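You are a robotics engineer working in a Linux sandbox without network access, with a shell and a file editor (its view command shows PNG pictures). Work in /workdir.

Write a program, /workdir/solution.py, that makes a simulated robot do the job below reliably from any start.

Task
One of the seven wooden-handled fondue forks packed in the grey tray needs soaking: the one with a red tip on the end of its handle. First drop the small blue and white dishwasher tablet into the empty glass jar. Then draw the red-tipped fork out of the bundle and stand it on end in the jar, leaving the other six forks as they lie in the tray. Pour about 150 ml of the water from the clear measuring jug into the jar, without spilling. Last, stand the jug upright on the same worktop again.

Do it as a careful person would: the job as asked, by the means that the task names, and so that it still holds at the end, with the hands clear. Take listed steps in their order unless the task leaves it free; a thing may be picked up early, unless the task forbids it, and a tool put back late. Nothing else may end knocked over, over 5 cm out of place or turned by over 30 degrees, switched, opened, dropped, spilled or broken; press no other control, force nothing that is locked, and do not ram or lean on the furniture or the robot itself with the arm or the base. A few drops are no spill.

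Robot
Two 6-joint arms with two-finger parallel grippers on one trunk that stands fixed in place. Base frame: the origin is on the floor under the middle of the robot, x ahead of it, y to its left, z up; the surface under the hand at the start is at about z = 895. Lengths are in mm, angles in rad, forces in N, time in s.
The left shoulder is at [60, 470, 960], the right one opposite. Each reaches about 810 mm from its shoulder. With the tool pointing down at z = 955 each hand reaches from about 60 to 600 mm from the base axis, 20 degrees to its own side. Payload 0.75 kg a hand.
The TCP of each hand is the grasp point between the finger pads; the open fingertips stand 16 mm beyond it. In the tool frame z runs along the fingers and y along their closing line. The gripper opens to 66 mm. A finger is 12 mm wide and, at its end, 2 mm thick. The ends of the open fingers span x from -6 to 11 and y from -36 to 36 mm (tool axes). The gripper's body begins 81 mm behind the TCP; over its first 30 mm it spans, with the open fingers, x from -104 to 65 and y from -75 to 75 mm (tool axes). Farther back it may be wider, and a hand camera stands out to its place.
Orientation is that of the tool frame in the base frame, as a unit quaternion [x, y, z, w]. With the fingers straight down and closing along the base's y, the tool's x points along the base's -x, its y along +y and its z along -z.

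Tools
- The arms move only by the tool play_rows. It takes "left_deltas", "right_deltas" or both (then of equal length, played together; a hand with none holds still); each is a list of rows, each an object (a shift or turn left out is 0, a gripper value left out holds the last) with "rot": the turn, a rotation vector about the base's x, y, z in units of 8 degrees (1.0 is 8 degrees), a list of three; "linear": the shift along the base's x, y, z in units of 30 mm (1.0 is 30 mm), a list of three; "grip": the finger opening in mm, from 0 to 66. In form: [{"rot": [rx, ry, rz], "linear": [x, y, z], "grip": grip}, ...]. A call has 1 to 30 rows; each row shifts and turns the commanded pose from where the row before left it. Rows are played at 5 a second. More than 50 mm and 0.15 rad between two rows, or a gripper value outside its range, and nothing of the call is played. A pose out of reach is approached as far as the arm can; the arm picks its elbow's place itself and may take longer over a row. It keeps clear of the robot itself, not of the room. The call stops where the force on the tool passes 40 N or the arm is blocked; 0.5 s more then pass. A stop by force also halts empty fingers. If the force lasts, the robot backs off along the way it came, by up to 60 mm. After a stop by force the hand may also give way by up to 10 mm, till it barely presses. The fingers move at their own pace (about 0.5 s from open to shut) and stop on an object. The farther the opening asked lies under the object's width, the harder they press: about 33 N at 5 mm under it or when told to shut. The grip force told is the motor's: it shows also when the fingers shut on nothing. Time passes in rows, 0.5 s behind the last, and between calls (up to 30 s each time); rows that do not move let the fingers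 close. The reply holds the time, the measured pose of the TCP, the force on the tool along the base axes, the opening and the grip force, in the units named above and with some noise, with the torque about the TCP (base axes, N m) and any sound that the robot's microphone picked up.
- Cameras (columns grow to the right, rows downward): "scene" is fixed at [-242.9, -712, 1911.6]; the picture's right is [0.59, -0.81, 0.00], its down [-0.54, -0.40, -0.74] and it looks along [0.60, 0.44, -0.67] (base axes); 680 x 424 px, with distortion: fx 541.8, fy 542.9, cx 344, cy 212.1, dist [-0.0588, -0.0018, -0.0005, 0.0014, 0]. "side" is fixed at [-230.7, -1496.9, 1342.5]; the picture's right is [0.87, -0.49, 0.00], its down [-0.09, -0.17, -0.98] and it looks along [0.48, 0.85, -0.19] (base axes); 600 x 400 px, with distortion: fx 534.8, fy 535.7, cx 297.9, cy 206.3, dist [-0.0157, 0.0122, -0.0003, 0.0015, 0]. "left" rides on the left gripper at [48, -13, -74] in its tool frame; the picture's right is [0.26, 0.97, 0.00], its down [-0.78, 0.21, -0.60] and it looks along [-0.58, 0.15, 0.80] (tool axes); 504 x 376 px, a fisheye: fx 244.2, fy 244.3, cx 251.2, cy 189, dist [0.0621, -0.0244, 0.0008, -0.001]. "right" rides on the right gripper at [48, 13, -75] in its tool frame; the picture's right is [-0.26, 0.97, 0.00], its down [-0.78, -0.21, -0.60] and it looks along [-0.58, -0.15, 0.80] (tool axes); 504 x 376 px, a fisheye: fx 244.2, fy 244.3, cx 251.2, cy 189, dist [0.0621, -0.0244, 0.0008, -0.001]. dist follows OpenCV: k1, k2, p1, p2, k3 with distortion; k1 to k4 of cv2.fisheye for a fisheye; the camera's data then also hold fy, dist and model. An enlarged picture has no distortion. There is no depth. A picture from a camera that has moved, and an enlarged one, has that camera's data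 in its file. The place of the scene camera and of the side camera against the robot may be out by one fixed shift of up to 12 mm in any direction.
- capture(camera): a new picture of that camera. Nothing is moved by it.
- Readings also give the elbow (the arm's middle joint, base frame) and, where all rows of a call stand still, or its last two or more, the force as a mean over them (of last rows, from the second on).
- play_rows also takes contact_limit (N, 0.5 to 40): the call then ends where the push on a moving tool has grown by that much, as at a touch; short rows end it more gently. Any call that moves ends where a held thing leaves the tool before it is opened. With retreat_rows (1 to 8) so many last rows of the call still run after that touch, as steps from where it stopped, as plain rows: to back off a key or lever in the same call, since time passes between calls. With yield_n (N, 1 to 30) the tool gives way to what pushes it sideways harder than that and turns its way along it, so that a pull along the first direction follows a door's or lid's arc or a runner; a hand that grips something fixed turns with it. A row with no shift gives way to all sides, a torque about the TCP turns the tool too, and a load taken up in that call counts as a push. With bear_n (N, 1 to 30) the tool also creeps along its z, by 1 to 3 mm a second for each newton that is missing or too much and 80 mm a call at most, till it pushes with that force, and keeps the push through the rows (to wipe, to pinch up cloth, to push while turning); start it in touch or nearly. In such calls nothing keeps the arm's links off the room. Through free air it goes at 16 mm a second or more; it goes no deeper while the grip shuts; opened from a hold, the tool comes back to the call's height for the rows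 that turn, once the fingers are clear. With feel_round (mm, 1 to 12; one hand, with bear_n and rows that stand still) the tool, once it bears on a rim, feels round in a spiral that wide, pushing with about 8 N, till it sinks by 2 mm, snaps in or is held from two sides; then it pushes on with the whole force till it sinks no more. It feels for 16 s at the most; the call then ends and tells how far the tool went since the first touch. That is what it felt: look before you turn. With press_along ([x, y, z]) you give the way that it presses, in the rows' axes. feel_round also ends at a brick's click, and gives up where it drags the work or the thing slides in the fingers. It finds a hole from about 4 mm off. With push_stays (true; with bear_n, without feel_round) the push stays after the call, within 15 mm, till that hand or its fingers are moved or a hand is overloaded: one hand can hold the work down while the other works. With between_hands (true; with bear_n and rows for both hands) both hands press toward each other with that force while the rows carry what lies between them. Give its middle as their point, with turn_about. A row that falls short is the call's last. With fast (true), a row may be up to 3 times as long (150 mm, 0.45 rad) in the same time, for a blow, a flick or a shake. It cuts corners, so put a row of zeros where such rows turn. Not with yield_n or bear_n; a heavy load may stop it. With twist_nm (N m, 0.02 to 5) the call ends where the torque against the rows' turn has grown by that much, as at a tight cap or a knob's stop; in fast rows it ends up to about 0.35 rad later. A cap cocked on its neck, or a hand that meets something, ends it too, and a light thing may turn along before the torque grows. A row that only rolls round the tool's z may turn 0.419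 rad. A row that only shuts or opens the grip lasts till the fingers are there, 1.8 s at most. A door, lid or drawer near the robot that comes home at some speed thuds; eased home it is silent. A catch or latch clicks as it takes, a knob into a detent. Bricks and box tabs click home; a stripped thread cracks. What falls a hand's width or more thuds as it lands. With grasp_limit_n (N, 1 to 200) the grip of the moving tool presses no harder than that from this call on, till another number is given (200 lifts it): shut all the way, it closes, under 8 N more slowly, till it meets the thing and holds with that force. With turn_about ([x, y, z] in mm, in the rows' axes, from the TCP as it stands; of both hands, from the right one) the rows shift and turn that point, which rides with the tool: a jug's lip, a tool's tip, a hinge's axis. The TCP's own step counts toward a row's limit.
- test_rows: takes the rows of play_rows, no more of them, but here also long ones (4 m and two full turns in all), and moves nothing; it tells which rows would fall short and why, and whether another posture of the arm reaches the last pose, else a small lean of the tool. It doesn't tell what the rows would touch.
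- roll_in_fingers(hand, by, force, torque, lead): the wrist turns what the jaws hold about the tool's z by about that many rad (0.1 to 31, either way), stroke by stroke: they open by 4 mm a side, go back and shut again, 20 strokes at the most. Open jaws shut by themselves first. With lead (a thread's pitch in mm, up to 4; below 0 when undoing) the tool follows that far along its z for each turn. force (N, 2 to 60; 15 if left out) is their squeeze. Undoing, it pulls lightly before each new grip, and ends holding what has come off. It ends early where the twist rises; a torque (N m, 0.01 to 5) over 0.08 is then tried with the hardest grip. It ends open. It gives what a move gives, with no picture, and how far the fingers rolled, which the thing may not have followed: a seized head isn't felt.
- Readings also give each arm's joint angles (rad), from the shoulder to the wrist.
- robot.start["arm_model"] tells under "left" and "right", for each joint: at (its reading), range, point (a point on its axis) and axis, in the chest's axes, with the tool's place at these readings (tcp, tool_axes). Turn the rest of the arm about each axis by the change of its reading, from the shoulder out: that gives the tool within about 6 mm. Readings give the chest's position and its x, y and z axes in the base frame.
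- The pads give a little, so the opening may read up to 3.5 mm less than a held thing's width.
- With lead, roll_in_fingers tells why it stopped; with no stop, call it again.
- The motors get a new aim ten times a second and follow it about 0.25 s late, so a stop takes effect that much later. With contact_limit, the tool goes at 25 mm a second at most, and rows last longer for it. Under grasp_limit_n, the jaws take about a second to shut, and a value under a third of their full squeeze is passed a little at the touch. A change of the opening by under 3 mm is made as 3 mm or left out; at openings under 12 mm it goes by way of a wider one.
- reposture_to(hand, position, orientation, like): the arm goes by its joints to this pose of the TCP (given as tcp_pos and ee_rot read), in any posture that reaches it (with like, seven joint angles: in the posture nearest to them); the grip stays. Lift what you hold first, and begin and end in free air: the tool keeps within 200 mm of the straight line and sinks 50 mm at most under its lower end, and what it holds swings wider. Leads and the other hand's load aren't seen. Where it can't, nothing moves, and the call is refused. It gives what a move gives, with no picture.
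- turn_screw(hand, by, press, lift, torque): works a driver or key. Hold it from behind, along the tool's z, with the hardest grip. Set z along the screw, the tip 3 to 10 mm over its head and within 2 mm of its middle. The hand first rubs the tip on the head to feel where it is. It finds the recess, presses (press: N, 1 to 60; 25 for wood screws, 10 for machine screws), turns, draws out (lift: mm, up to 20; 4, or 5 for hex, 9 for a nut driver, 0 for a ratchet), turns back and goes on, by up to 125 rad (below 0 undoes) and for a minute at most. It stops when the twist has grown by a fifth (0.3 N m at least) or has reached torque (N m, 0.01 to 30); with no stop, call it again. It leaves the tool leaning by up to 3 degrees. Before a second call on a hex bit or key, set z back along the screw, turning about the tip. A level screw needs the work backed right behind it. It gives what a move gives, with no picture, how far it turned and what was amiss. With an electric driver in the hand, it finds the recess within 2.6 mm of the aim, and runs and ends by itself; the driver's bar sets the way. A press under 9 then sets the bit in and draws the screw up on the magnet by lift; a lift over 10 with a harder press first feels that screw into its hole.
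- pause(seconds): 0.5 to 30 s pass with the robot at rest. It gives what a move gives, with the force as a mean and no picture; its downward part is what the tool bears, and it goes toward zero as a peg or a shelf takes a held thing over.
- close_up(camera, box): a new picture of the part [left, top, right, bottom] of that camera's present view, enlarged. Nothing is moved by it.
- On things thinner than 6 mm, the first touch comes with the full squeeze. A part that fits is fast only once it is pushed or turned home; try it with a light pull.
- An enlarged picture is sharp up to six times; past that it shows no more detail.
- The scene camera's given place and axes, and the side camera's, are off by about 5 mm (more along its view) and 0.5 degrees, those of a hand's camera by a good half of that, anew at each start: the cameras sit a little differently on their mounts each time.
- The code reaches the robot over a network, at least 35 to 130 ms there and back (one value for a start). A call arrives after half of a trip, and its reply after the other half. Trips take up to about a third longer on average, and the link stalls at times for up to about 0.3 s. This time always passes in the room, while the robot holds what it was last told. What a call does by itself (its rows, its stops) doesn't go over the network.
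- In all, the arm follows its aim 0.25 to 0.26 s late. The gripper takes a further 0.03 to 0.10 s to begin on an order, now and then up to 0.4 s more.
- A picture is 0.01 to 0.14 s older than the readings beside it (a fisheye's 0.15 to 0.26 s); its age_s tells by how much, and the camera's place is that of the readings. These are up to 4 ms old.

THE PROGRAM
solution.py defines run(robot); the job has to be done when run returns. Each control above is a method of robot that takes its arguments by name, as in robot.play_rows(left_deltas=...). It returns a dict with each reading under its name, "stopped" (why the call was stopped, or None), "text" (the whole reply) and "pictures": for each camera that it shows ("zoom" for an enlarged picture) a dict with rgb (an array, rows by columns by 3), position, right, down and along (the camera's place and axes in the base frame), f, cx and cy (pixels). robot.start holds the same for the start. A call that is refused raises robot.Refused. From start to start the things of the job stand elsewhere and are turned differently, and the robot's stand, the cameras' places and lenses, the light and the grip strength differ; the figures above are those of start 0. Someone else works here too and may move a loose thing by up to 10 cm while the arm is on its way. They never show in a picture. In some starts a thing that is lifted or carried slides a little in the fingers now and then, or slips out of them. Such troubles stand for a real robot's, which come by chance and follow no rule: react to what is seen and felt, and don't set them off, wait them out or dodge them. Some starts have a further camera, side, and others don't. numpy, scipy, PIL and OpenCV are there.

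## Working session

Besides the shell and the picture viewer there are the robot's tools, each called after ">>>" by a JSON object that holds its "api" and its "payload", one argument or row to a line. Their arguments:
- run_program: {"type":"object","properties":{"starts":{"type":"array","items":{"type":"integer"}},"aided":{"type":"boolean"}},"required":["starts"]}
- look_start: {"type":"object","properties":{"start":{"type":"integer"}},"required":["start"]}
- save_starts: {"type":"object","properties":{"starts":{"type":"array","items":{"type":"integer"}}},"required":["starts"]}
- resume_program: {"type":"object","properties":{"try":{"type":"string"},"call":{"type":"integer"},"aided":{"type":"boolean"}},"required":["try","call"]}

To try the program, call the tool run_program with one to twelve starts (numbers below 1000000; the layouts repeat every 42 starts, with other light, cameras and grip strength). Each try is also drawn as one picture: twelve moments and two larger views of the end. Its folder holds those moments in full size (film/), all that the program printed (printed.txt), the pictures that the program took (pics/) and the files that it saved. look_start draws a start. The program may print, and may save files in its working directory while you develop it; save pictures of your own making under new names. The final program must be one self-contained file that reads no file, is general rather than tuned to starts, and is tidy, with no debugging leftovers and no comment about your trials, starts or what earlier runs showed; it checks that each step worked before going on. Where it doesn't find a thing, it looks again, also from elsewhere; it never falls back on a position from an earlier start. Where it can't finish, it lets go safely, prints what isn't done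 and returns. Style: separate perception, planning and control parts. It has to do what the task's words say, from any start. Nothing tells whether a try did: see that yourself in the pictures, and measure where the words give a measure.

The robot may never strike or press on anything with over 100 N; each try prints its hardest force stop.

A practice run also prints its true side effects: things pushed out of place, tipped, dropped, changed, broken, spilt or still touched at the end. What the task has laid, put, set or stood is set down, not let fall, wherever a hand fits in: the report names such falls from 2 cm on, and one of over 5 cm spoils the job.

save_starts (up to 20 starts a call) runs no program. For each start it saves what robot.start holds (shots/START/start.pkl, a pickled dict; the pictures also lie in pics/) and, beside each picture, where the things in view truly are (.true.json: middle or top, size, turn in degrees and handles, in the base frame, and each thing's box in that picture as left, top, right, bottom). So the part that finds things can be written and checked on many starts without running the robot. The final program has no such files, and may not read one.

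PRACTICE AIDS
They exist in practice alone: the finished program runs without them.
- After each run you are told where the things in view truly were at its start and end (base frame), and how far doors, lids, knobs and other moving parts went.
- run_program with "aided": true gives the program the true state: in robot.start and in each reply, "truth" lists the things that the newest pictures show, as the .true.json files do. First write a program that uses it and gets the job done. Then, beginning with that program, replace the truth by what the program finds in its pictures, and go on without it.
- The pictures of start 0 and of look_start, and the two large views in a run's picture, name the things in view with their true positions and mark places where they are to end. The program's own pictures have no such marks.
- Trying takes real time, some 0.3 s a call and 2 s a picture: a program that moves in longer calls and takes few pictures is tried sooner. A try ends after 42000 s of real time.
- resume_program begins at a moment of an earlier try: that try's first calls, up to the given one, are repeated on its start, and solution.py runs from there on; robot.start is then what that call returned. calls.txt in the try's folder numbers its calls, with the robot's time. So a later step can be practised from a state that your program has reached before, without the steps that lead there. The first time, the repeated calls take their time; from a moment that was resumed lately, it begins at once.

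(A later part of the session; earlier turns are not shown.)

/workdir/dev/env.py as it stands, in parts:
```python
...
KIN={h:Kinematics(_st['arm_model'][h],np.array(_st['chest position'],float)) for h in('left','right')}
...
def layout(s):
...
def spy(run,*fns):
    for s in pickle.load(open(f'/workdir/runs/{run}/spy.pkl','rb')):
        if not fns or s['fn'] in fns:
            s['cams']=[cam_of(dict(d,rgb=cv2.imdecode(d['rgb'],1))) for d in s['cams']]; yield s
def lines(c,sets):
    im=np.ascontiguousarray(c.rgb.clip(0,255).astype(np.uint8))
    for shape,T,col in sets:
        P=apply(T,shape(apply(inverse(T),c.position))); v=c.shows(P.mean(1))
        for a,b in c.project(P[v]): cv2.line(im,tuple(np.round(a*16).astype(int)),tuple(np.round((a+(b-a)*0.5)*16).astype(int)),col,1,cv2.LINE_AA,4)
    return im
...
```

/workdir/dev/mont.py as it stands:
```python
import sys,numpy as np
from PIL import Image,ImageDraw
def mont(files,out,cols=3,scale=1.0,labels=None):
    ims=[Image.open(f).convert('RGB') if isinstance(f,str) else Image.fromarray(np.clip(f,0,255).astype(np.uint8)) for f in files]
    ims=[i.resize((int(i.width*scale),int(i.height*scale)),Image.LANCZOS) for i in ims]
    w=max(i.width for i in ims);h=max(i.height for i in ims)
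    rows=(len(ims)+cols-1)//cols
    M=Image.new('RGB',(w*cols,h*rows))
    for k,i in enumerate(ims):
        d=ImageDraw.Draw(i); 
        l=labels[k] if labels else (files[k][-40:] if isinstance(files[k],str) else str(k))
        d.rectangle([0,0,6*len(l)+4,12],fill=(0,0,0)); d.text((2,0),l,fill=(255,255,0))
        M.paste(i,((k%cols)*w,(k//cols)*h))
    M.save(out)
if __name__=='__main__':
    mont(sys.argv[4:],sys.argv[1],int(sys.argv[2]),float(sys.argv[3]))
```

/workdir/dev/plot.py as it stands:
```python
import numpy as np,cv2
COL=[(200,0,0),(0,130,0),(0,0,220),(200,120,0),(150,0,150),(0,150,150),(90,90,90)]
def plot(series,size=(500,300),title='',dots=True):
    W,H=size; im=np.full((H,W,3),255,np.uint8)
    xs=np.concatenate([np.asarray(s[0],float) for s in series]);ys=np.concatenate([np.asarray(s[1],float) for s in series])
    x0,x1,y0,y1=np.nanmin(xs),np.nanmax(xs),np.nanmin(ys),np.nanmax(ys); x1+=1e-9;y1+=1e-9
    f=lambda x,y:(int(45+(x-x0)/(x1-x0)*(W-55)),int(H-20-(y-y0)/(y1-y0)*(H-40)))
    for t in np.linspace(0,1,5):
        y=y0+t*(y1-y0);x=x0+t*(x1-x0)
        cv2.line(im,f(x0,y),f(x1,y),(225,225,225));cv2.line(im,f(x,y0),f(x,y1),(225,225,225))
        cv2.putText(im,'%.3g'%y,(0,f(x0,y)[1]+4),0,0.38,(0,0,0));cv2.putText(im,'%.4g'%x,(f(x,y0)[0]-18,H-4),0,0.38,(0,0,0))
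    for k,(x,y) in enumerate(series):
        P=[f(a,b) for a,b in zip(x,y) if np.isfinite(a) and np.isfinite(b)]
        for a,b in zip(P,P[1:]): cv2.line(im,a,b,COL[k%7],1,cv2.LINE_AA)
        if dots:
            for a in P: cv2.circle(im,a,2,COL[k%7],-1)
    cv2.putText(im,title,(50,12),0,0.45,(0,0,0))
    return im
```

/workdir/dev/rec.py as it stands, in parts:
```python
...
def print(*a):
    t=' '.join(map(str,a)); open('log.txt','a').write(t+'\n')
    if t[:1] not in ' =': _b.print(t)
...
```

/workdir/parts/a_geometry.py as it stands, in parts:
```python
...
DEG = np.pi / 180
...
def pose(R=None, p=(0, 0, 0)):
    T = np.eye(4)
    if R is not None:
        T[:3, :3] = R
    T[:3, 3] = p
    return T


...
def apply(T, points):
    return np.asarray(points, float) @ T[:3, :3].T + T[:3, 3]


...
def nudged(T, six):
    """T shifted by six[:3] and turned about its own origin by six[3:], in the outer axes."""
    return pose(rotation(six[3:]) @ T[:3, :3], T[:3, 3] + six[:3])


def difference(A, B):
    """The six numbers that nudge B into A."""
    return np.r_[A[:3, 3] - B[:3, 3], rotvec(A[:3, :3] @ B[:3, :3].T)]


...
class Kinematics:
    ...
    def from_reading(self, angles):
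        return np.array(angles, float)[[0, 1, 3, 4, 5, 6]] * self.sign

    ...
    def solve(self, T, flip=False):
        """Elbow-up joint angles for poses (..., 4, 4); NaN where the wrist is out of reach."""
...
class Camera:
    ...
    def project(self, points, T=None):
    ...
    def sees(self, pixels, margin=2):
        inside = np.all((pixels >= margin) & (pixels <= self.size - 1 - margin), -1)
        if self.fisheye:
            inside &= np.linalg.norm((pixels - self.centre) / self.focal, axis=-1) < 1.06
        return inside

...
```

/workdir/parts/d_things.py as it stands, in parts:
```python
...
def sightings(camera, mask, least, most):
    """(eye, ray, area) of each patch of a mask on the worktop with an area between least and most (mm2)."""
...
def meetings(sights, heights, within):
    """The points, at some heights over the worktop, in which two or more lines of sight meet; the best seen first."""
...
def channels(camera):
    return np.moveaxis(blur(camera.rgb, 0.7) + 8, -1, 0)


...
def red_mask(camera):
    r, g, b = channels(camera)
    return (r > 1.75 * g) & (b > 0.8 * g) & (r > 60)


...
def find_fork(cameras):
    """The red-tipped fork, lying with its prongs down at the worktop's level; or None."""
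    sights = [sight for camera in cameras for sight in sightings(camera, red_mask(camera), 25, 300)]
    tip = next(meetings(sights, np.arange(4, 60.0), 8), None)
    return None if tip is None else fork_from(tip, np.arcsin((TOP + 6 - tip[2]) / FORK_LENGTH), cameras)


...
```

>>> {"api": "run_program", "payload": {
  "starts": [1098,1101,1104,1107,1110]
}}

```text
start 1098: the program ran to its end; ended at 533 s after 292 calls; force stops 0; side effects: none; picture: runs/034_start1098/film.png
truly, at the start (base frame, mm): dishwasher tablet middle [346.0, 57.0, 902.0], turned 30.0 degrees; empty jar middle [451.0, 23.0, 957.0], turned -37.0 degrees; fondue fork middle [320.0, -258.0, 916.0], turned -90.0 degrees; empty jar top [451.0, 23.0, 901.0], turned -37.0 degrees; measuring jug middle [527.0, -181.0, 965.0], turned -88.0 degrees; right worktop top [430.0, -350.0, 895.0], turned -90.0 degrees; fondue fork middle [299.0, -258.0, 916.0], turned -90.0 degrees; fondue fork middle [341.0, -258.0, 916.0], turned -90.0 degrees; thermometer button middle [316.0, -682.0, 917.0], slid to -0.0 (shut 0.0, open 5.0); fork tray middle [320.0, -261.0, 910.0], turned 0.0 degrees; kettle switch middle [553.0, -538.0, 933.0], turned to 0.0 degrees (shut 0.0, open 14.0); tap spout middle [605.0, 590.0, 1033.0], turned to 0.0 degrees (shut -25.0, open 55.0); fondue fork middle [278.0, -258.0, 916.0], turned -90.0 degrees; fondue fork middle [257.0, -258.0, 916.0], turned -90.0 degrees; kettle lid middle [651.0, -485.0, 1110.0], turned to -0.0 degrees (shut 0.0, open 82.0); probe thermometer middle [352.0, -781.0, 904.0], turned -160.0 degrees
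truly, at the end (base frame, mm): dishwasher tablet middle [459.0, 38.0, 908.0], turned 67.0 degrees; empty jar middle [451.0, 23.0, 957.0], turned -37.0 degrees; fondue fork middle [416.0, -221.0, 925.0], turned -146.0 degrees; empty jar top [451.0, 23.0, 901.0], turned -37.0 degrees; measuring jug middle [527.0, -181.0, 965.0], turned -88.0 degrees; right worktop top [430.0, -350.0, 895.0], turned -90.0 degrees; fondue fork middle [288.0, -260.0, 916.0], turned -93.0 degrees; fondue fork middle [343.0, -257.0, 916.0], turned -90.0 degrees; thermometer button middle [316.0, -682.0, 917.0], slid to -0.0 (shut 0.0, open 5.0); probe thermometer middle [352.0, -781.0, 904.0], turned -160.0 degrees; cooker front left knob middle [230.0, -970.0, 857.0], turned to 180.0 degrees (shut 180.0, open 0.0)
truly, parts that move: thermometer button slides from 0 (shut) to 5 (open) mm: -0 at the start, -0 to -0 on the way, -0 at the end; kettle switch turns from 0 (shut) to 14 (open) degrees: 0 at the start, 0 to 0 on the way, 0 at the end; tap spout turns from -25 (shut) to 55 (open) degrees: 0 at the start, 0 to 0 on the way, 0 at the end; kettle lid turns from 0 (shut) to 82 (open) degrees: -0 at the start, -0 to -0 on the way, -0 at the end; cooker front left knob turns from 180 (shut) to 0 (open) degrees: 180 at the start, 180 to 180 on the way, 180 at the end; kitchen tap lever turns from 0 (shut) to 32 (open) degrees: -0 at the start, -0 to -0 on the way, -0 at the end; top cutlery drawer slides from 0 (shut) to 410 (open) mm: 0 at the start, 0 to 0 on the way, 0 at the end; compost bucket handle turns from 0 (shut) to 170 (open) degrees: -0 at the start, -0 to -0 on the way, -0 at the end
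TEST: lets go of the tablet at [ 358.   17. 1039.]
While dropping the tablet into the jar: the left hand has lost what it held.
TEST: lets go of the fork at [ 463.  -80. 1126.]
While standing the fork in the jar: the right hand has lost what it held.
While standing the fork in the jar: the fork is out of reach.
While standing the fork in the jar: the fork is out of reach.
given up standing the fork in the jar did not succeed

start 1101: the program ran to its end; ended at 537 s after 270 calls; force stops 0; side effects: none; picture: runs/034_start1101/film.png
truly, at the start (base frame, mm): dishwasher tablet middle [282.0, 208.0, 902.0], turned -57.0 degrees; empty jar middle [390.0, 238.0, 957.0], turned -90.0 degrees; fondue fork middle [320.0, 31.0, 916.0], turned -90.0 degrees; empty jar top [390.0, 238.0, 901.0], turned -90.0 degrees; measuring jug middle [510.0, -36.0, 965.0], turned -22.0 degrees; right worktop top [430.0, -300.0, 895.0], turned -90.0 degrees; fondue fork middle [299.0, 31.0, 916.0], turned -90.0 degrees; fondue fork middle [341.0, 31.0, 916.0], turned -90.0 degrees; thermometer button middle [316.0, -632.0, 917.0], slid to -0.0 (shut 0.0, open 5.0); probe thermometer middle [352.0, -731.0, 904.0], turned -160.0 degrees; kettle switch middle [553.0, -488.0, 933.0], turned to 0.0 degrees (shut 0.0, open 14.0); kettle lid middle [651.0, -435.0, 1110.0], turned to -0.0 degrees (shut 0.0, open 82.0); tap spout middle [605.0, 640.0, 1033.0], turned to 0.0 degrees (shut -25.0, open 55.0); kettle middle [650.0, -463.0, 1009.0], turned -90.0 degrees; top utensil drawer middle [445.0, -555.0, 796.0], slid to 0.0 (shut 0.0, open 410.0); kettle base middle [650.0, -432.0, 906.0], turned -90.0 degrees
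truly, at the end (base frame, mm): dishwasher tablet middle [379.0, 248.0, 919.0], turned 102.0 degrees; empty jar middle [390.0, 238.0, 957.0], turned -90.0 degrees; fondue fork middle [502.0, 119.0, 902.0], turned -46.0 degrees; empty jar top [390.0, 238.0, 901.0], turned -90.0 degrees; measuring jug middle [510.0, -36.0, 965.0], turned -22.0 degrees; right worktop top [430.0, -300.0, 895.0], turned -90.0 degrees; fondue fork middle [297.0, 31.0, 916.0], turned -90.0 degrees; fondue fork middle [336.0, 31.0, 916.0], turned -93.0 degrees; thermometer button middle [316.0, -632.0, 917.0], slid to -0.0 (shut 0.0, open 5.0); probe thermometer middle [352.0, -731.0, 904.0], turned -160.0 degrees; cooker front left knob middle [230.0, -920.0, 857.0], turned to 180.0 degrees (shut 180.0, open 0.0)
truly, parts that move: thermometer button slides from 0 (shut) to 5 (open) mm: -0 at the start, -0 to -0 on the way, -0 at the end; kettle switch turns from 0 (shut) to 14 (open) degrees: 0 at the start, 0 to 0 on the way, 0 at the end; kettle lid turns from 0 (shut) to 82 (open) degrees: -0 at the start, -0 to -0 on the way, -0 at the end; tap spout turns from -25 (shut) to 55 (open) degrees: 0 at the start, 0 to 0 on the way, 0 at the end; top utensil drawer slides from 0 (shut) to 410 (open) mm: 0 at the start, 0 to 0 on the way, 0 at the end; cooker front left knob turns from 180 (shut) to 0 (open) degrees: 180 at the start, 180 to 180 on the way, 180 at the end; kitchen tap lever turns from 0 (shut) to 32 (open) degrees: -0 at the start, -0 to -0 on the way, -0 at the end; top cutlery drawer slides from 0 (shut) to 410 (open) mm: 0 at the start, 0 to 0 on the way, 0 at the end
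TEST: lets go of the tablet at [ 296.  210. 1047.]
While dropping the tablet into the jar: the left hand has lost what it held.
TEST: lets go of the fork at [ 382.  187. 1104.]
While standing the fork in the jar: the left hand has lost what it held.
given up the red-tipped fork is nowhere to be seen

start 1104: the program ran to its end; ended at 556 s after 318 calls; force stops 0; side effects: none; picture: runs/034_start1104/film.png
truly, at the start (base frame, mm): dishwasher tablet middle [303.0, 20.0, 902.0], turned -140.0 degrees; empty jar middle [404.0, -22.0, 957.0], turned -63.0 degrees; fondue fork middle [320.0, -308.0, 916.0], turned -90.0 degrees; empty jar top [404.0, -22.0, 901.0], turned -63.0 degrees; measuring jug middle [576.0, -224.0, 965.0], turned -30.0 degrees; right worktop top [430.0, -350.0, 895.0], turned -90.0 degrees; fondue fork middle [299.0, -308.0, 916.0], turned -90.0 degrees; fondue fork middle [341.0, -308.0, 916.0], turned -90.0 degrees; fondue fork middle [278.0, -308.0, 916.0], turned -90.0 degrees; fondue fork middle [257.0, -308.0, 916.0], turned -90.0 degrees; fondue fork middle [362.0, -308.0, 916.0], turned -90.0 degrees; fondue fork middle [383.0, -308.0, 916.0], turned -90.0 degrees; fork tray middle [320.0, -311.0, 910.0], turned 0.0 degrees; tap spout middle [605.0, 590.0, 1033.0], turned to 0.0 degrees (shut -25.0, open 55.0); kettle lid middle [650.0, -486.0, 1110.0], turned to -0.0 degrees (shut 0.0, open 82.0); kitchen tap lever middle [714.0, 551.0, 1085.0], turned to -0.0 degrees (shut 0.0, open 32.0)
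truly, at the end (base frame, mm): dishwasher tablet middle [408.0, -30.0, 908.0], turned 50.0 degrees; empty jar middle [404.0, -22.0, 957.0], turned -63.0 degrees; fondue fork middle [429.0, -23.0, 1008.0], turned 178.0 degrees; empty jar top [404.0, -22.0, 901.0], turned -63.0 degrees; measuring jug middle [576.0, -224.0, 965.0], turned -30.0 degrees; right worktop top [430.0, -350.0, 895.0], turned -90.0 degrees; fondue fork middle [298.0, -308.0, 916.0], turned -90.0 degrees; fondue fork middle [342.0, -308.0, 916.0], turned -90.0 degrees; thermometer button middle [316.0, -682.0, 917.0], slid to -0.0 (shut 0.0, open 5.0); probe thermometer middle [352.0, -781.0, 904.0], turned -160.0 degrees; cooker front left knob middle [230.0, -970.0, 857.0], turned to 180.0 degrees (shut 180.0, open 0.0)
truly, parts that move: tap spout turns from -25 (shut) to 55 (open) degrees: 0 at the start, 0 to 0 on the way, 0 at the end; kettle lid turns from 0 (shut) to 82 (open) degrees: -0 at the start, -0 to -0 on the way, -0 at the end; kitchen tap lever turns from 0 (shut) to 32 (open) degrees: -0 at the start, -0 to -0 on the way, -0 at the end; thermometer button slides from 0 (shut) to 5 (open) mm: -0 at the start, -0 to -0 on the way, -0 at the end; cooker front left knob turns from 180 (shut) to 0 (open) degrees: 180 at the start, 180 to 180 on the way, 180 at the end; kettle switch turns from 0 (shut) to 14 (open) degrees: 0 at the start, 0 to 0 on the way, 0 at the end; top cutlery drawer slides from 0 (shut) to 410 (open) mm: 0 at the start, 0 to 0 on the way, 0 at the end; compost bucket handle turns from 0 (shut) to 170 (open) degrees: -0 at the start, -0 to -0 on the way, -0 at the end
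TEST: lets go of the tablet at [303.  18. 950.]
While dropping the tablet into the jar: the left hand has lost what it held.
TEST: lets go of the fork at [ 316. -183.  979.]
While standing the fork in the jar: the right hand has lost what it held.
test done

start 1107: the program ran to its end; ended at 520 s after 295 calls; force stops 0; side effects: none; picture: runs/034_start1107/film.png
truly, at the start (base frame, mm): dishwasher tablet middle [384.0, 148.0, 902.0], turned -49.0 degrees; empty jar middle [534.0, 83.0, 957.0], turned 108.0 degrees; fondue fork middle [370.0, -160.0, 916.0], turned -90.0 degrees; empty jar top [534.0, 83.0, 901.0], turned 108.0 degrees; measuring jug middle [557.0, -87.0, 965.0], turned -86.0 degrees; right worktop top [480.0, -250.0, 895.0], turned -90.0 degrees; fondue fork middle [349.0, -160.0, 916.0], turned -90.0 degrees; fondue fork middle [391.0, -160.0, 916.0], turned -90.0 degrees; thermometer button middle [366.0, -582.0, 917.0], slid to -0.0 (shut 0.0, open 5.0); probe thermometer middle [402.0, -681.0, 904.0], turned -160.0 degrees; kettle switch middle [603.0, -438.0, 933.0], turned to 0.0 degrees (shut 0.0, open 14.0); fork tray middle [370.0, -163.0, 910.0], turned 0.0 degrees; kettle lid middle [701.0, -385.0, 1110.0], turned to -0.0 degrees (shut 0.0, open 82.0); top utensil drawer middle [495.0, -505.0, 796.0], slid to 0.0 (shut 0.0, open 410.0); fondue fork middle [307.0, -160.0, 916.0], turned -90.0 degrees; fondue fork middle [328.0, -160.0, 916.0], turned -90.0 degrees
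truly, at the end (base frame, mm): dishwasher tablet middle [528.0, 67.0, 914.0], turned 108.0 degrees; empty jar middle [534.0, 83.0, 957.0], turned 108.0 degrees; fondue fork middle [542.0, 59.0, 1008.0], turned 108.0 degrees; empty jar top [534.0, 83.0, 901.0], turned 108.0 degrees; measuring jug middle [557.0, -87.0, 965.0], turned -86.0 degrees; right worktop top [480.0, -250.0, 895.0], turned -90.0 degrees; fondue fork middle [349.0, -160.0, 916.0], turned -90.0 degrees; fondue fork middle [391.0, -160.0, 916.0], turned -90.0 degrees; thermometer button middle [366.0, -582.0, 917.0], slid to -0.0 (shut 0.0, open 5.0); probe thermometer middle [402.0, -681.0, 904.0], turned -160.0 degrees; cooker front left knob middle [280.0, -870.0, 857.0], turned to 180.0 degrees (shut 180.0, open 0.0); cooker back left knob middle [280.0, -974.0, 857.0], turned to 180.0 degrees (shut 180.0, open 0.0)
truly, parts that move: thermometer button slides from 0 (shut) to 5 (open) mm: -0 at the start, -0 to -0 on the way, -0 at the end; kettle switch turns from 0 (shut) to 14 (open) degrees: 0 at the start, 0 to 0 on the way, 0 at the end; kettle lid turns from 0 (shut) to 82 (open) degrees: -0 at the start, -0 to -0 on the way, -0 at the end; top utensil drawer slides from 0 (shut) to 410 (open) mm: 0 at the start, 0 to 0 on the way, 0 at the end; cooker front left knob turns from 180 (shut) to 0 (open) degrees: 180 at the start, 180 to 180 on the way, 180 at the end; cooker back left knob turns from 180 (shut) to 0 (open) degrees: 180 at the start, 180 to 180 on the way, 180 at the end; tap spout turns from -25 (shut) to 55 (open) degrees: 0 at the start, 0 to 0 on the way, 0 at the end; top cutlery drawer slides from 0 (shut) to 410 (open) mm: 0 at the start, 0 to 0 on the way, 0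 at the end
TEST: lets go of the tablet at [382. 144. 942.]
While dropping the tablet into the jar: the left hand has lost what it held.
TEST: lets go of the fork at [368. -40. 992.]
While standing the fork in the jar: the right hand has lost what it held.
test done

start 1110: the program ran to its end; ended at 656 s after 377 calls; force stops 0; side effects: none; picture: runs/034_start1110/film.png
truly, at the start (base frame, mm): dishwasher tablet middle [294.0, 137.0, 902.0], turned -94.0 degrees; empty jar middle [509.0, 155.0, 957.0], turned 59.0 degrees; fondue fork middle [406.0, -127.0, 916.0], turned -90.0 degrees; empty jar top [509.0, 155.0, 901.0], turned 59.0 degrees; measuring jug middle [639.0, -154.0, 965.0], turned -4.0 degrees; right worktop top [480.0, -300.0, 895.0], turned -90.0 degrees; fondue fork middle [385.0, -127.0, 916.0], turned -90.0 degrees; fondue fork middle [427.0, -127.0, 916.0], turned -90.0 degrees; thermometer button middle [366.0, -632.0, 917.0], slid to -0.0 (shut 0.0, open 5.0); probe thermometer middle [402.0, -731.0, 904.0], turned -160.0 degrees; kettle switch middle [603.0, -488.0, 933.0], turned to 0.0 degrees (shut 0.0, open 14.0); kettle lid middle [701.0, -435.0, 1110.0], turned to -0.0 degrees (shut 0.0, open 82.0); tap spout middle [655.0, 640.0, 1033.0], turned to 0.0 degrees (shut -25.0, open 55.0); top utensil drawer middle [495.0, -555.0, 796.0], slid to 0.0 (shut 0.0, open 410.0); kettle middle [700.0, -463.0, 1009.0], turned -90.0 degrees; fork tray middle [406.0, -130.0, 910.0], turned 0.0 degrees
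truly, at the end (base frame, mm): dishwasher tablet middle [516.0, 159.0, 908.0], turned -48.0 degrees; empty jar middle [509.0, 155.0, 957.0], turned 59.0 degrees; fondue fork middle [521.0, 133.0, 1008.0], turned 119.0 degrees; empty jar top [509.0, 155.0, 901.0], turned 59.0 degrees; measuring jug middle [639.0, -154.0, 965.0], turned -4.0 degrees; right worktop top [480.0, -300.0, 895.0], turned -90.0 degrees; fondue fork middle [384.0, -127.0, 916.0], turned -90.0 degrees; fondue fork middle [427.0, -127.0, 916.0], turned -90.0 degrees; thermometer button middle [366.0, -632.0, 917.0], slid to -0.0 (shut 0.0, open 5.0); probe thermometer middle [402.0, -731.0, 904.0], turned -160.0 degrees; cooker front left knob middle [280.0, -920.0, 857.0], turned to 180.0 degrees (shut 180.0, open 0.0)
truly, parts that move: thermometer button slides from 0 (shut) to 5 (open) mm: -0 at the start, -0 to -0 on the way, -0 at the end; kettle switch turns from 0 (shut) to 14 (open) degrees: 0 at the start, 0 to 0 on the way, 0 at the end; kettle lid turns from 0 (shut) to 82 (open) degrees: -0 at the start, -0 to -0 on the way, -0 at the end; tap spout turns from -25 (shut) to 55 (open) degrees: 0 at the start, 0 to 0 on the way, 0 at the end; top utensil drawer slides from 0 (shut) to 410 (open) mm: 0 at the start, 0 to 0 on the way, 0 at the end; cooker front left knob turns from 180 (shut) to 0 (open) degrees: 180 at the start, 180 to 180 on the way, 180 at the end; top cutlery drawer slides from 0 (shut) to 410 (open) mm: 0 at the start, 0 to 0 on the way, 0 at the end; compost bucket handle turns from 0 (shut) to 170 (open) degrees: -0 at the start, -0 to -0 on the way, -0 at the end
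TEST: lets go of the tablet at [294. 137. 972.]
While dropping the tablet into the jar: the left hand has lost what it held.
TEST: lets go of the fork at [405.  -4. 982.]
While standing the fork in the jar: the right hand has lost what it held.
While standing the fork in the jar: the fingers do not get between the forks.
test done
```

```bash
cd /workdir; for s in 1098 1101 1104 1107 1110; do echo "#### $s"; cat runs/034_start$s/log.txt | cut -c1-150 | grep "fork shut\|opening\|tablet again\|TEST\|While\|held\|down"; grep "found" runs/034_start$s/log.txt | cut -c1-50 | tr '\n' ' '; echo; done
```

```text
#### 1098
      tablet again [0.95] [ 1.3 -1.5  0.   0.   0.  -1.3]
      tablet again [0.93] [-0.  -0.5  0.   0.   0.   0.4]
      opening [25.2, 25.2, 25.2]
TEST: lets go of the tablet at [ 358.   17. 1039.]
While dropping the tablet into the jar: the left hand has lost what it held.
      tablet again [0.87] [ 1.4  0.2  0.   0.   0.  -2.3]
      tablet again [0.86] [-0.2  0.2  0.   0.  -0.   1.7]
      opening [35.2, 35.2, 35.2]
   fork shut right 95 [0.3 0.9 1.3] 2.6
      opening [8.8, 8.8, 8.8]
TEST: lets go of the fork at [ 463.  -80. 1126.]
While standing the fork in the jar: the right hand has lost what it held.
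While standing the fork in the jar: the fork is out of reach.
While standing the fork in the jar: the fork is out of reach.
   found [[346.0, 57.0], [317.0, -135.0], [452.0,     found [[412.0, -25.0], [317.0, -135.0], [452.0,    found [None, [317.0, -135.0], [452.0, 23.0], [5    found [None, [520.0, -150.0], [452.0, 23.0], [5    found [None, [520.0, -150.0], [452.0, 23.0], [5    found [None, [520.0, -150.0], [452.0, 23.0], [5 
#### 1101
      tablet again [0.95] [-1.3 -0.   0.   0.   0.  -0.6]
      tablet again [0.92] [0.9 0.2 0.  0.  0.  0.5]
      opening [25.3, 25.3, 25.3]
TEST: lets go of the tablet at [ 296.  210. 1047.]
While dropping the tablet into the jar: the left hand has lost what it held.
      tablet again [0.91] [ 1.5 -0.5  0.   0.  -0.   4.3]
      tablet again [0.83] [ 0.2 -0.3  0.  -0.   0.  -0. ]
      opening [13.1, 13.0, 13.0]
   fork shut left 85 [-0.5 -0.1  0.5] 0.7
      opening [9.0, 9.0, 9.0]
TEST: lets go of the fork at [ 382.  187. 1104.]
While standing the fork in the jar: the left hand has lost what it held.
   found [[285.0, 209.0], [322.0, 157.0], [393.0,     found [None, [322.0, 157.0], [393.0, 239.0], [5    found [[268.0, 197.0], [322.0, 157.0], [393.0,     found [None, [322.0, 157.0], [393.0, 239.0], [5    found [None, None, [394.0, 239.0], [535.0, -45.    found [None, None, [393.0, 239.0], [535.0, -45. 
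#### 1104
      tablet again [0.96] [ 4.  -4.   0.   0.   0.  -0.6]
      tablet again [0.95] [ 0.1 -0.5  0.   0.   0.  -0.5]
TEST: lets go of the tablet at [303.  18. 950.]
While dropping the tablet into the jar: the left hand has lost what it held.
      tablet again [0.94] [ 0.1 -0.5  0.   0.   0.   1.4]
      tablet again [0.93] [-0.5 -0.   0.   0.   0.  -1.7]
      opening [25.2, 25.2, 25.2]
   fork shut right 75 [0.4 0.9 0.1] 1.1
TEST: lets go of the fork at [ 316. -183.  979.]
While standing the fork in the jar: the right hand has lost what it held.
   fork shut right 85 [0.6 0.8 1.2] 1.3
      opening [8.6, 8.6, 8.6]
   held [[0.3, -3.4, -1.9], [2.9, 6.0, -2.1]]
   down [ 1.  -0.1  0.9] prongs [-28.   -6.9   9.8]
   found [[301.0, 21.0], [319.0, -183.0], [404.0,     found [[300.0, 22.0], [319.0, -183.0], [404.0,     found [None, [319.0, -183.0], [404.0, -23.0], [    found [None, [317.0, -182.0], [404.0, -23.0], [    found [None, [551.0, -199.0], [404.0, -23.0], [ 
#### 1107
      tablet again [0.95] [ 0.   0.4  0.   0.   0.  -0.7]
      tablet again [0.96] [-0.6  0.4  0.   0.   0.   0.2]
TEST: lets go of the tablet at [382. 144. 942.]
While dropping the tablet into the jar: the left hand has lost what it held.
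      tablet again [0.94] [ 0.3 -0.3  0.   0.   0.  -1. ]
      tablet again [0.9] [-0.3  0.4  0.   0.   0.   0.6]
      opening [25.2, 25.2, 25.2]
   fork shut right 95 [0.2 0.9 0.3] 1.3
TEST: lets go of the fork at [368. -40. 992.]
While standing the fork in the jar: the right hand has lost what it held.
   fork shut right 95 [1.  0.8 1. ] 0.9
      opening [8.7, 8.7, 8.7]
   held [[1.8, -1.3, -5.0], [-0.6, -15.8, -5.4]]
   down [ 1.8 -2.2  2. ] prongs [-5.6 15.9 11.6]
   found [[383.0, 144.0], [369.0, -40.0], [535.0,     found [[381.0, 144.0], [370.0, -40.0], [535.0,     found [None, [370.0, -40.0], [535.0, 79.0], [56    found [None, [369.0, -40.0], [535.0, 79.0], [56    found [None, [689.0, -123.0], [535.0, 79.0], [5 
#### 1110
      tablet again [0.95] [ 0.4 -0.1  0.   0.   0.  -2.4]
      tablet again [0.95] [ 0.3 -0.1  0.   0.   0.   0.1]
TEST: lets go of the tablet at [294. 137. 972.]
While dropping the tablet into the jar: the left hand has lost what it held.
      tablet again [0.94] [ 0.  -0.3  0.   0.   0.  -1.3]
      tablet again [0.92] [0.1 0.2 0.  0.  0.  2.3]
      opening [25.2, 25.2, 25.2]
   fork shut right 95 [0.3 0.6 1.7] 1.0
TEST: lets go of the fork at [405.  -4. 982.]
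While standing the fork in the jar: the right hand has lost what it held.
While standing the fork in the jar: the fingers do not get between the forks.
   fork shut right 95 [0.2 0.  0.3] 1.6
      opening [8.9, 8.9, 8.9]
   held [[3.0, -1.2, -2.6], [-3.6, 1.1, -2.7]]
   down [ 1.4 -0.5  4.9] prongs [-16.9  22.6  13.7]
   found [[294.0, 136.0], [406.0, -3.0], [510.0, 1    found [[304.0, 138.0], [406.0, -3.0], [510.0, 1    found [None, [406.0, -3.0], [510.0, 153.0], [66    found [None, [405.0, -4.0], [510.0, 153.0], [66    found [None, [405.0, -3.0], [510.0, 153.0], [66    found [None, [633.0, -14.0], [510.0, 153.0], [6 
```

```bash
cd /workdir; export OMP_NUM_THREADS=1; cat > dev/t_fork.py <<'E'
exec(open('/workdir/dev/env.py').read())
import PIL.Image
rows=[]
for run in sys.argv[1:]:
    L=layout(int(run.split('start')[1])); ims=[]
    for s in list(spy(run,'refind_fork'))[:3]:
        T=s['res']; c=s['cams'][-1]
        print(run,s['i'],'last',(s['args'][0][:3,3]-[*L['fork'],895]).round(1),'now',None if T is None else ((T[:3,3]-[*L['fork'],895]).round(1),(apply(T,45*Z)-[*L['fork'],895]).round(1),(np.arcsin(T[[0,2],2])/DEG).round(1)),'eye',(c.position-[*L['fork'],895]).round())
        ims.append(cv2.resize(lines(c,[(fork_outline,T,(0,255,0))] if T is not None else []),(420,420)))
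    rows.append(np.hstack(ims+[0*ims[0]]*(3-len(ims))))
PIL.Image.fromarray(np.vstack(rows)).save('out/m.png')
E
python3 dev/t_fork.py 034_start1098 034_start1101 034_start1110
```

```text
034_start1098 165 last [ -3.2 122.8  34.2] now (array([ -0.3, 124.8,  34.2]), array([-0. , 80.2, 28.5]), array([ 0.4, -7.2])) eye [ 65.  92. 168.]
034_start1098 173 last [ -0.3 124.8  34.2] now (array([  2.1, 128. ,  34.4]), array([ 2.3, 83.3, 28.7]), array([ 0.3, -7.2])) eye [ -8.  16. 125.]
034_start1098 185 last [  2.1 128.   34.4] now (array([  3. , 130.4,  34.5]), array([ 3.1, 85.8, 28.9]), array([ 0.1, -7.2])) eye [ -5.  20. 102.]
034_start1101 187 last [  1.9 125.8  36.8] now (array([  1.5, 125.8,  36.8]), array([ 1.5, 81.2, 30.7]), array([-0. , -7.8])) eye [ 11.  75. 174.]
034_start1101 193 last [  1.5 125.8  36.8] now (array([  1.8, 126.5,  36.8]), array([ 1.7, 81.9, 30.8]), array([-0.1, -7.8])) eye [  9.  38. 130.]
034_start1101 202 last [  1.8 126.5  36.8] now (array([  1.9, 127.3,  37. ]), array([ 1.9, 82.7, 31. ]), array([-0. , -7.7])) eye [  9.  40. 106.]
034_start1110 165 last [ -0.2 123.7  37.4] now (array([ -0.3, 124.6,  37.3]), array([-0.1, 80. , 31.7]), array([ 0.3, -7.1])) eye [-13.  53. 170.]
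034_start1110 176 last [ -0.3 124.6  37.3] now (array([ -0.8, 123.6,  37.3]), array([-0.6, 79. , 31.7]), array([ 0.2, -7.1])) eye [-13.  19. 126.]
034_start1110 185 last [ -0.8 123.6  37.3] now (array([ -1.3, 124.4,  37.2]), array([-0.8, 79.8, 31.6]), array([ 0.6, -7.1])) eye [-14.  17. 102.]
```

View /workdir/out/m.png

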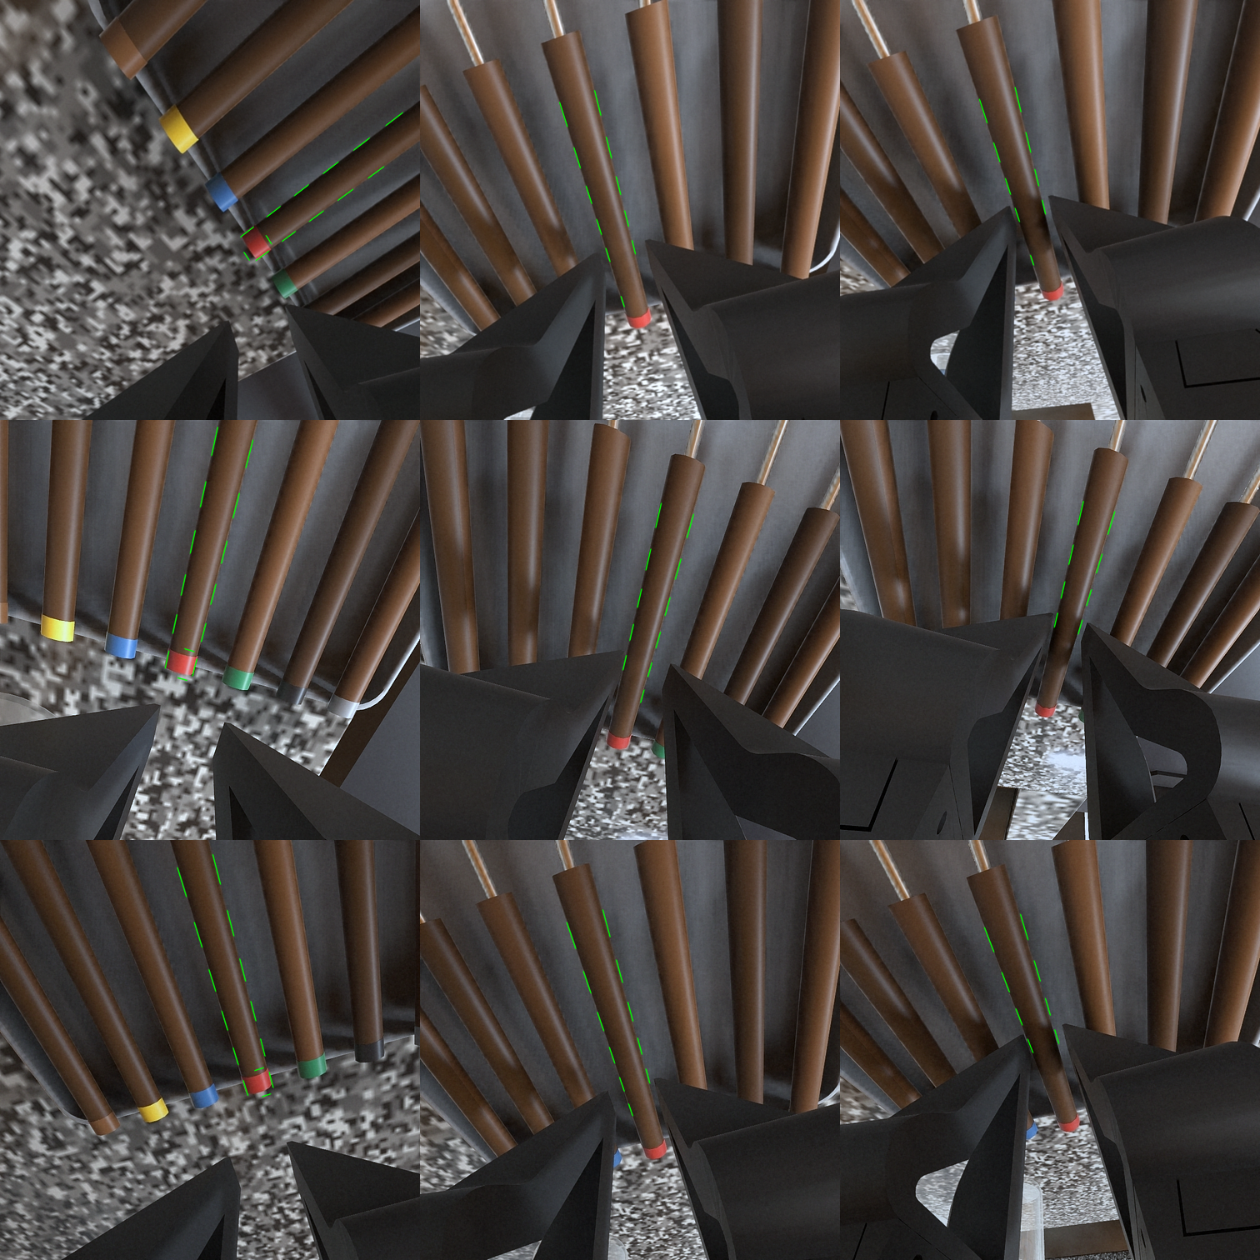

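```bash
cd /workdir; export OMP_NUM_THREADS=1; cat dev/calls.py; python3 dev/calls.py 034_start1098 158 168; cat > /tmp/t1.py <<'E'
exec(open('/workdir/dev/env.py').read())
log=pickle.load(open('runs/034_start1098/rec.pkl','rb'))
for i in range(157,170):
    n,k,r=log[i]
    if n=='play_rows' and 'right_deltas' in k:
        R=k['right_deltas']; print(i,len(R),'rot',np.round([np.linalg.norm(x.get('rot',[0,0,0]))*8*DEG for x in R],2),'lin',np.round([np.linalg.norm(x.get('linear',[0,0,0]))*30 for x in R]).max()); print(r['text'][:300])
E
python3 /tmp/t1.py
```

```text
exec(open('/workdir/dev/env.py').read())
log=load_rec(sys.argv[1]); a,b=int(sys.argv[2]),int(sys.argv[3])
for i,(n,k,r) in enumerate(log):
    if a<=i<=b:
        h=[x for x in('left','right') if x+'_deltas' in k]
        if h:
            h=h[0]; d=30*np.sum([row.get('linear',[0,0,0]) for row in k[h+'_deltas']],0)
            print(i,'%.1f'%r['time'],h[0],len(k[h+'_deltas']),'cmd',d.round(1),'tcp',r[h+'_tcp_pos'],'F',r[h+'_force'],'g',r[h+'_grip_width'],r[h+'_grip_force'],r['stopped'] or '',[l for l in r['text'].split('\n') if 'sound' in l.lower() or 'hear' in l.lower()] or '')
        else: print(i,n,k.get('camera',''))
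158 291.5 l 18 cmd [-56.9 360.9 -38. ] tcp [333.7, 504.2, 1100.4] F [2.7, 0.3, -5.0] g 65.6 0.2  
159 295.7 l 18 cmd [-158.2  195.2   73.7] tcp [175.6, 701.9, 1174.6] F [2.4, 0.8, -6.3] g 65.6 0.0  
160 311.2 r 22 cmd [241.9 187.5 -77.9] tcp [405.7, -510.3, 1103.3] F [-13.0, 1.9, -6.6] g 15.6 0.1  
161 316.1 r 22 cmd [ -87.6  376.1 -104.8] tcp [321.5, -135.8, 997.0] F [-8.7, -10.3, -2.3] g 15.6 0.0  
162 pause 
163 capture right
164 close_up right
165 322.3 r 20 cmd [ -6.6 -42.9 -18.3] tcp [315.5, -175.5, 971.5] F [12.2, 9.4, 2.2] g 15.6 0.1  
166 323.2 r 2 cmd [ 3.4  2.8 -8.7] tcp [316.7, -174.4, 971.8] F [-9.1, -9.5, -3.9] g 15.6 0.0  
167 324.2 r 2 cmd [ -1.   -1.6 -10.4] tcp [317.1, -174.6, 964.4] F [1.6, 1.2, 6.5] g 15.6 0.0  
168 325.4 r 2 cmd [ 0.1  0.  -7. ] tcp [317.6, -174.5, 956.7] F [0.0, -0.1, 5.8] g 15.6 0.0  
160 22 rot [0.03 0.05 0.08 0.11 0.11 0.11 0.11 0.11 0.11 0.11 0.11 0.11 0.11 0.11 0.11 0.11 0.11 0.11 0.08 0.05 0.03 0.  ] lin 20.0
time: 311.2
left_tcp_pos: [175.3, 702.4, 1179.2]
left_ee_rot: [-0.488, 0.87, 0.012, 0.066]
left_force: [0.8, 2.7, -1.3]
left_moment: [0.04, -0.03, -0.05]
left_grip_width: 65.6
left_grip_force: 0.0
left_joint angles: [-1.157, -0.333, 0.0, 1.513, 0.063, 1.841, -0.115]
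left_elbow: [43.1, 431.0, 1263.0]
161 22 rot [0.03 0.05 0.08 0.11 0.11 0.11 0.11 0.11 0.11 0.11 0.11 0.11 0.11 0.11 0.11 0.11 0.11 0.11 0.08 0.05 0.03 0.  ] lin 25.0
time: 316.1
left_tcp_pos: [175.3, 702.4, 1179.7]
left_ee_rot: [-0.488, 0.87, 0.013, 0.067]
left_force: [1.0, 2.7, 0.0]
left_moment: [-0.04, -0.06, -0.08]
left_grip_width: 65.6
left_grip_force: 0.0
left_joint angles: [-1.157, -0.335, 0.0, 1.513, 0.061, 1.841, -0.115]
left_elbow: [43.1, 431.0, 1263.0]
165 20 rot [0.03 0.04 0.06 0.08 0.08 0.08 0.08 0.08 0.08 0.08 0.08 0.08 0.08 0.08 0.08 0.07 0.06 0.04 0.02 0.  ] lin 5.0
time: 322.3
left_tcp_pos: [175.2, 702.2, 1180.1]
left_ee_rot: [-0.488, 0.87, 0.013, 0.068]
left_force: [1.2, 2.4, 0.8]
left_moment: [-0.01, -0.07, -0.03]
left_grip_width: 65.6
left_grip_force: 0.1
left_joint angles: [-1.157, -0.335, 0.0, 1.511, 0.061, 1.841, -0.115]
left_elbow: [43.1, 431.0, 1263.0]
166 2 rot [0.04 0.  ] lin 10.0
time: 323.2
left_tcp_pos: [175.2, 702.2, 1180.1]
left_ee_rot: [-0.488, 0.87, 0.014, 0.067]
left_force: [0.9, 2.7, 0.3]
left_moment: [0.02, -0.01, -0.07]
left_grip_width: 65.6
left_grip_force: 0.1
left_joint angles: [-1.157, -0.337, 0.0, 1.511, 0.061, 1.841, -0.115]
left_elbow: [43.1, 431.0, 1263.0]

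167 2 rot [0.01 0.  ] lin 11.0
time: 324.2
left_tcp_pos: [175.1, 702.2, 1180.2]
left_ee_rot: [-0.488, 0.87, 0.014, 0.067]
left_force: [1.0, 0.8, 0.6]
left_moment: [-0.03, -0.03, -0.04]
left_grip_width: 65.6
left_grip_force: 0.1
left_joint angles: [-1.157, -0.337, 0.0, 1.511, 0.061, 1.841, -0.115]
left_elbow: [43.1, 431.0, 1263.0]
168 2 rot [0.01 0.  ] lin 7.0
time: 325.4
left_tcp_pos: [174.8, 702.0, 1180.4]
left_ee_rot: [-0.488, 0.87, 0.014, 0.067]
left_force: [0.5, 1.6, 0.1]
left_moment: [-0.01, 0.0, -0.07]
left_grip_width: 65.6
left_grip_force: 0.1
left_joint angles: [-1.157, -0.337, 0.0, 1.511, 0.061, 1.841, -0.115]
left_elbow: [43.1, 431.0, 1263.0]
r
169 2 rot [0. 0.] lin 3.0
time: 326.4
left_tcp_pos: [174.8, 702.0, 1180.4]
left_ee_rot: [-0.488, 0.87, 0.014, 0.067]
left_force: [1.2, 2.2, 0.4]
left_moment: [-0.01, -0.05, -0.04]
left_grip_width: 65.6
left_grip_force: 0.1
left_joint angles: [-1.157, -0.337, 0.0, 1.511, 0.061, 1.841, -0.115]
left_elbow: [43.1, 431.0, 1263.0]
```

```bash
cd /workdir; export OMP_NUM_THREADS=1; cat > /tmp/t1.py <<'E'
exec(open('/workdir/dev/env.py').read())
log=pickle.load(open('runs/034_start1098/rec.pkl','rb'))
h='right'; rd=lambda r:pose(Rotation.from_quat(r[h+'_ee_rot']).as_matrix(),r[h+'_tcp_pos']); C=rd(log[0][2]); K=KIN[h]
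print(K.low,K.high)
for i,(n,k,r) in enumerate(log[:168]):
    for j,row in enumerate(k.get(h+'_deltas',[])):
        C=nudged(C,np.r_[30*np.array(row.get('linear',[0,0,0])),8*DEG*np.array(row.get('rot',[0,0,0]))])
        if i in(160,161,165) and j%4==1: print('    ',K.solve(C))
    if h+'_deltas' in k and r['stopped']: C=rd(r)
    if i>=159: print(i,n,K.from_reading(r[h+'_joint angles']),difference(C,rd(r)).round(2))
E
python3 /tmp/t1.py
```

```text
[-3.05 -1.82  0.03 -3.05 -1.83 -3.05] [3.05 1.22 3.11 3.05 2.2  3.05]
159 play_rows [-1.16 -0.37  1.54  0.04  1.83 -0.16] [-0.63  3.27  1.8  -0.01  0.   -0.  ]
     [-1.1  -0.35  1.54  0.04  1.82 -0.19]
     [-0.9  -0.28  1.53  0.06  1.79 -0.38]
     [-0.69 -0.21  1.51  0.08  1.76 -0.58]
     [-0.47 -0.14  1.5   0.1   1.72 -0.79]
     [-0.26 -0.07  1.48  0.12  1.69 -0.99]
     [-0.18 -0.04  1.48  0.12  1.68 -1.07]
160 play_rows [-0.19 -0.04  1.48  0.13  1.68 -1.08] [ 3.28  2.72  0.9  -0.01 -0.01  0.01]
     [-0.13 -0.02  1.47  0.12  1.66 -1.12]
     [ 0.07  0.04  1.46  0.14  1.63 -1.31]
     [ 0.29  0.11  1.44  0.16  1.6  -1.52]
     [ 0.51  0.19  1.43  0.18  1.57 -1.73]
     [ 0.73  0.26  1.41  0.2   1.53 -1.94]
     [ 0.81  0.29  1.41  0.21  1.52 -2.02]
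161 play_rows [ 0.81  0.29  1.41  0.22  1.54 -2.02] [-0.13  4.35  2.41  0.02 -0.02  0.01]
162 pause [ 0.81  0.3   1.4   0.22  1.54 -2.02] [-0.13  4.05  2.31  0.02 -0.02  0.  ]Traceback (most recent call last):
  File "/tmp/t1.py", line 10, in <module>
    if i>=159: print(i,n,K.from_reading(r[h+'_joint angles']),difference(C,rd(r)).round(2))
                                        ~^^^^^^^^^^^^^^^^^^^
KeyError: 'right_joint angles'
```

```bash
cd /workdir; export OMP_NUM_THREADS=1; cat > /tmp/t1.py <<'E'
exec(open('/workdir/dev/env.py').read())
import PIL.Image
L=layout(1098)
s=list(spy('034_start1098','find_vessels'))[2]; cams=s['cams']; T=find_fork(cams); print(T[:3,3],T[:3,2]); ims=[]
sights=[x for c in cams for x in sightings(c,red_mask(c),25,300)]; print([round(x[2]) for x in sights],list(meetings(sights,np.arange(4,60.),8)))
P=np.r_[L['fork']+[0,85],927]
for c in cams:
    p=c.project(P)
    if c.sees(p):
        h=int(80*c.focal[0]/np.linalg.norm(c.position-P)); r,_,b=channels(c)
        a=cv2.getRectSubPix(lines(c,[(fork_outline,T,(0,255,0))]),(2*h,2*h),tuple(p)); m=cv2.getRectSubPix(((r/b>1.3)*255).astype(np.uint8),(2*h,2*h),tuple(p))
        ims+=[cv2.resize(a,(200,200)),np.dstack([cv2.resize(m,(200,200))]*3)]
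W=6; ims+=[np.zeros_like(ims[0])]*(-len(ims)%W)
PIL.Image.fromarray(np.vstack([np.hstack(ims[i:i+W]) for i in range(0,len(ims),W)])).save('out/m.png')
E
python3 /tmp/t1.py
```

```text
[ 316.77 -135.21  929.21] [ 0.94 -0.32 -0.13]
[60, 58, 59, 60, 61, 133] [array([ 320.71, -138.64,  931.  ])]
```

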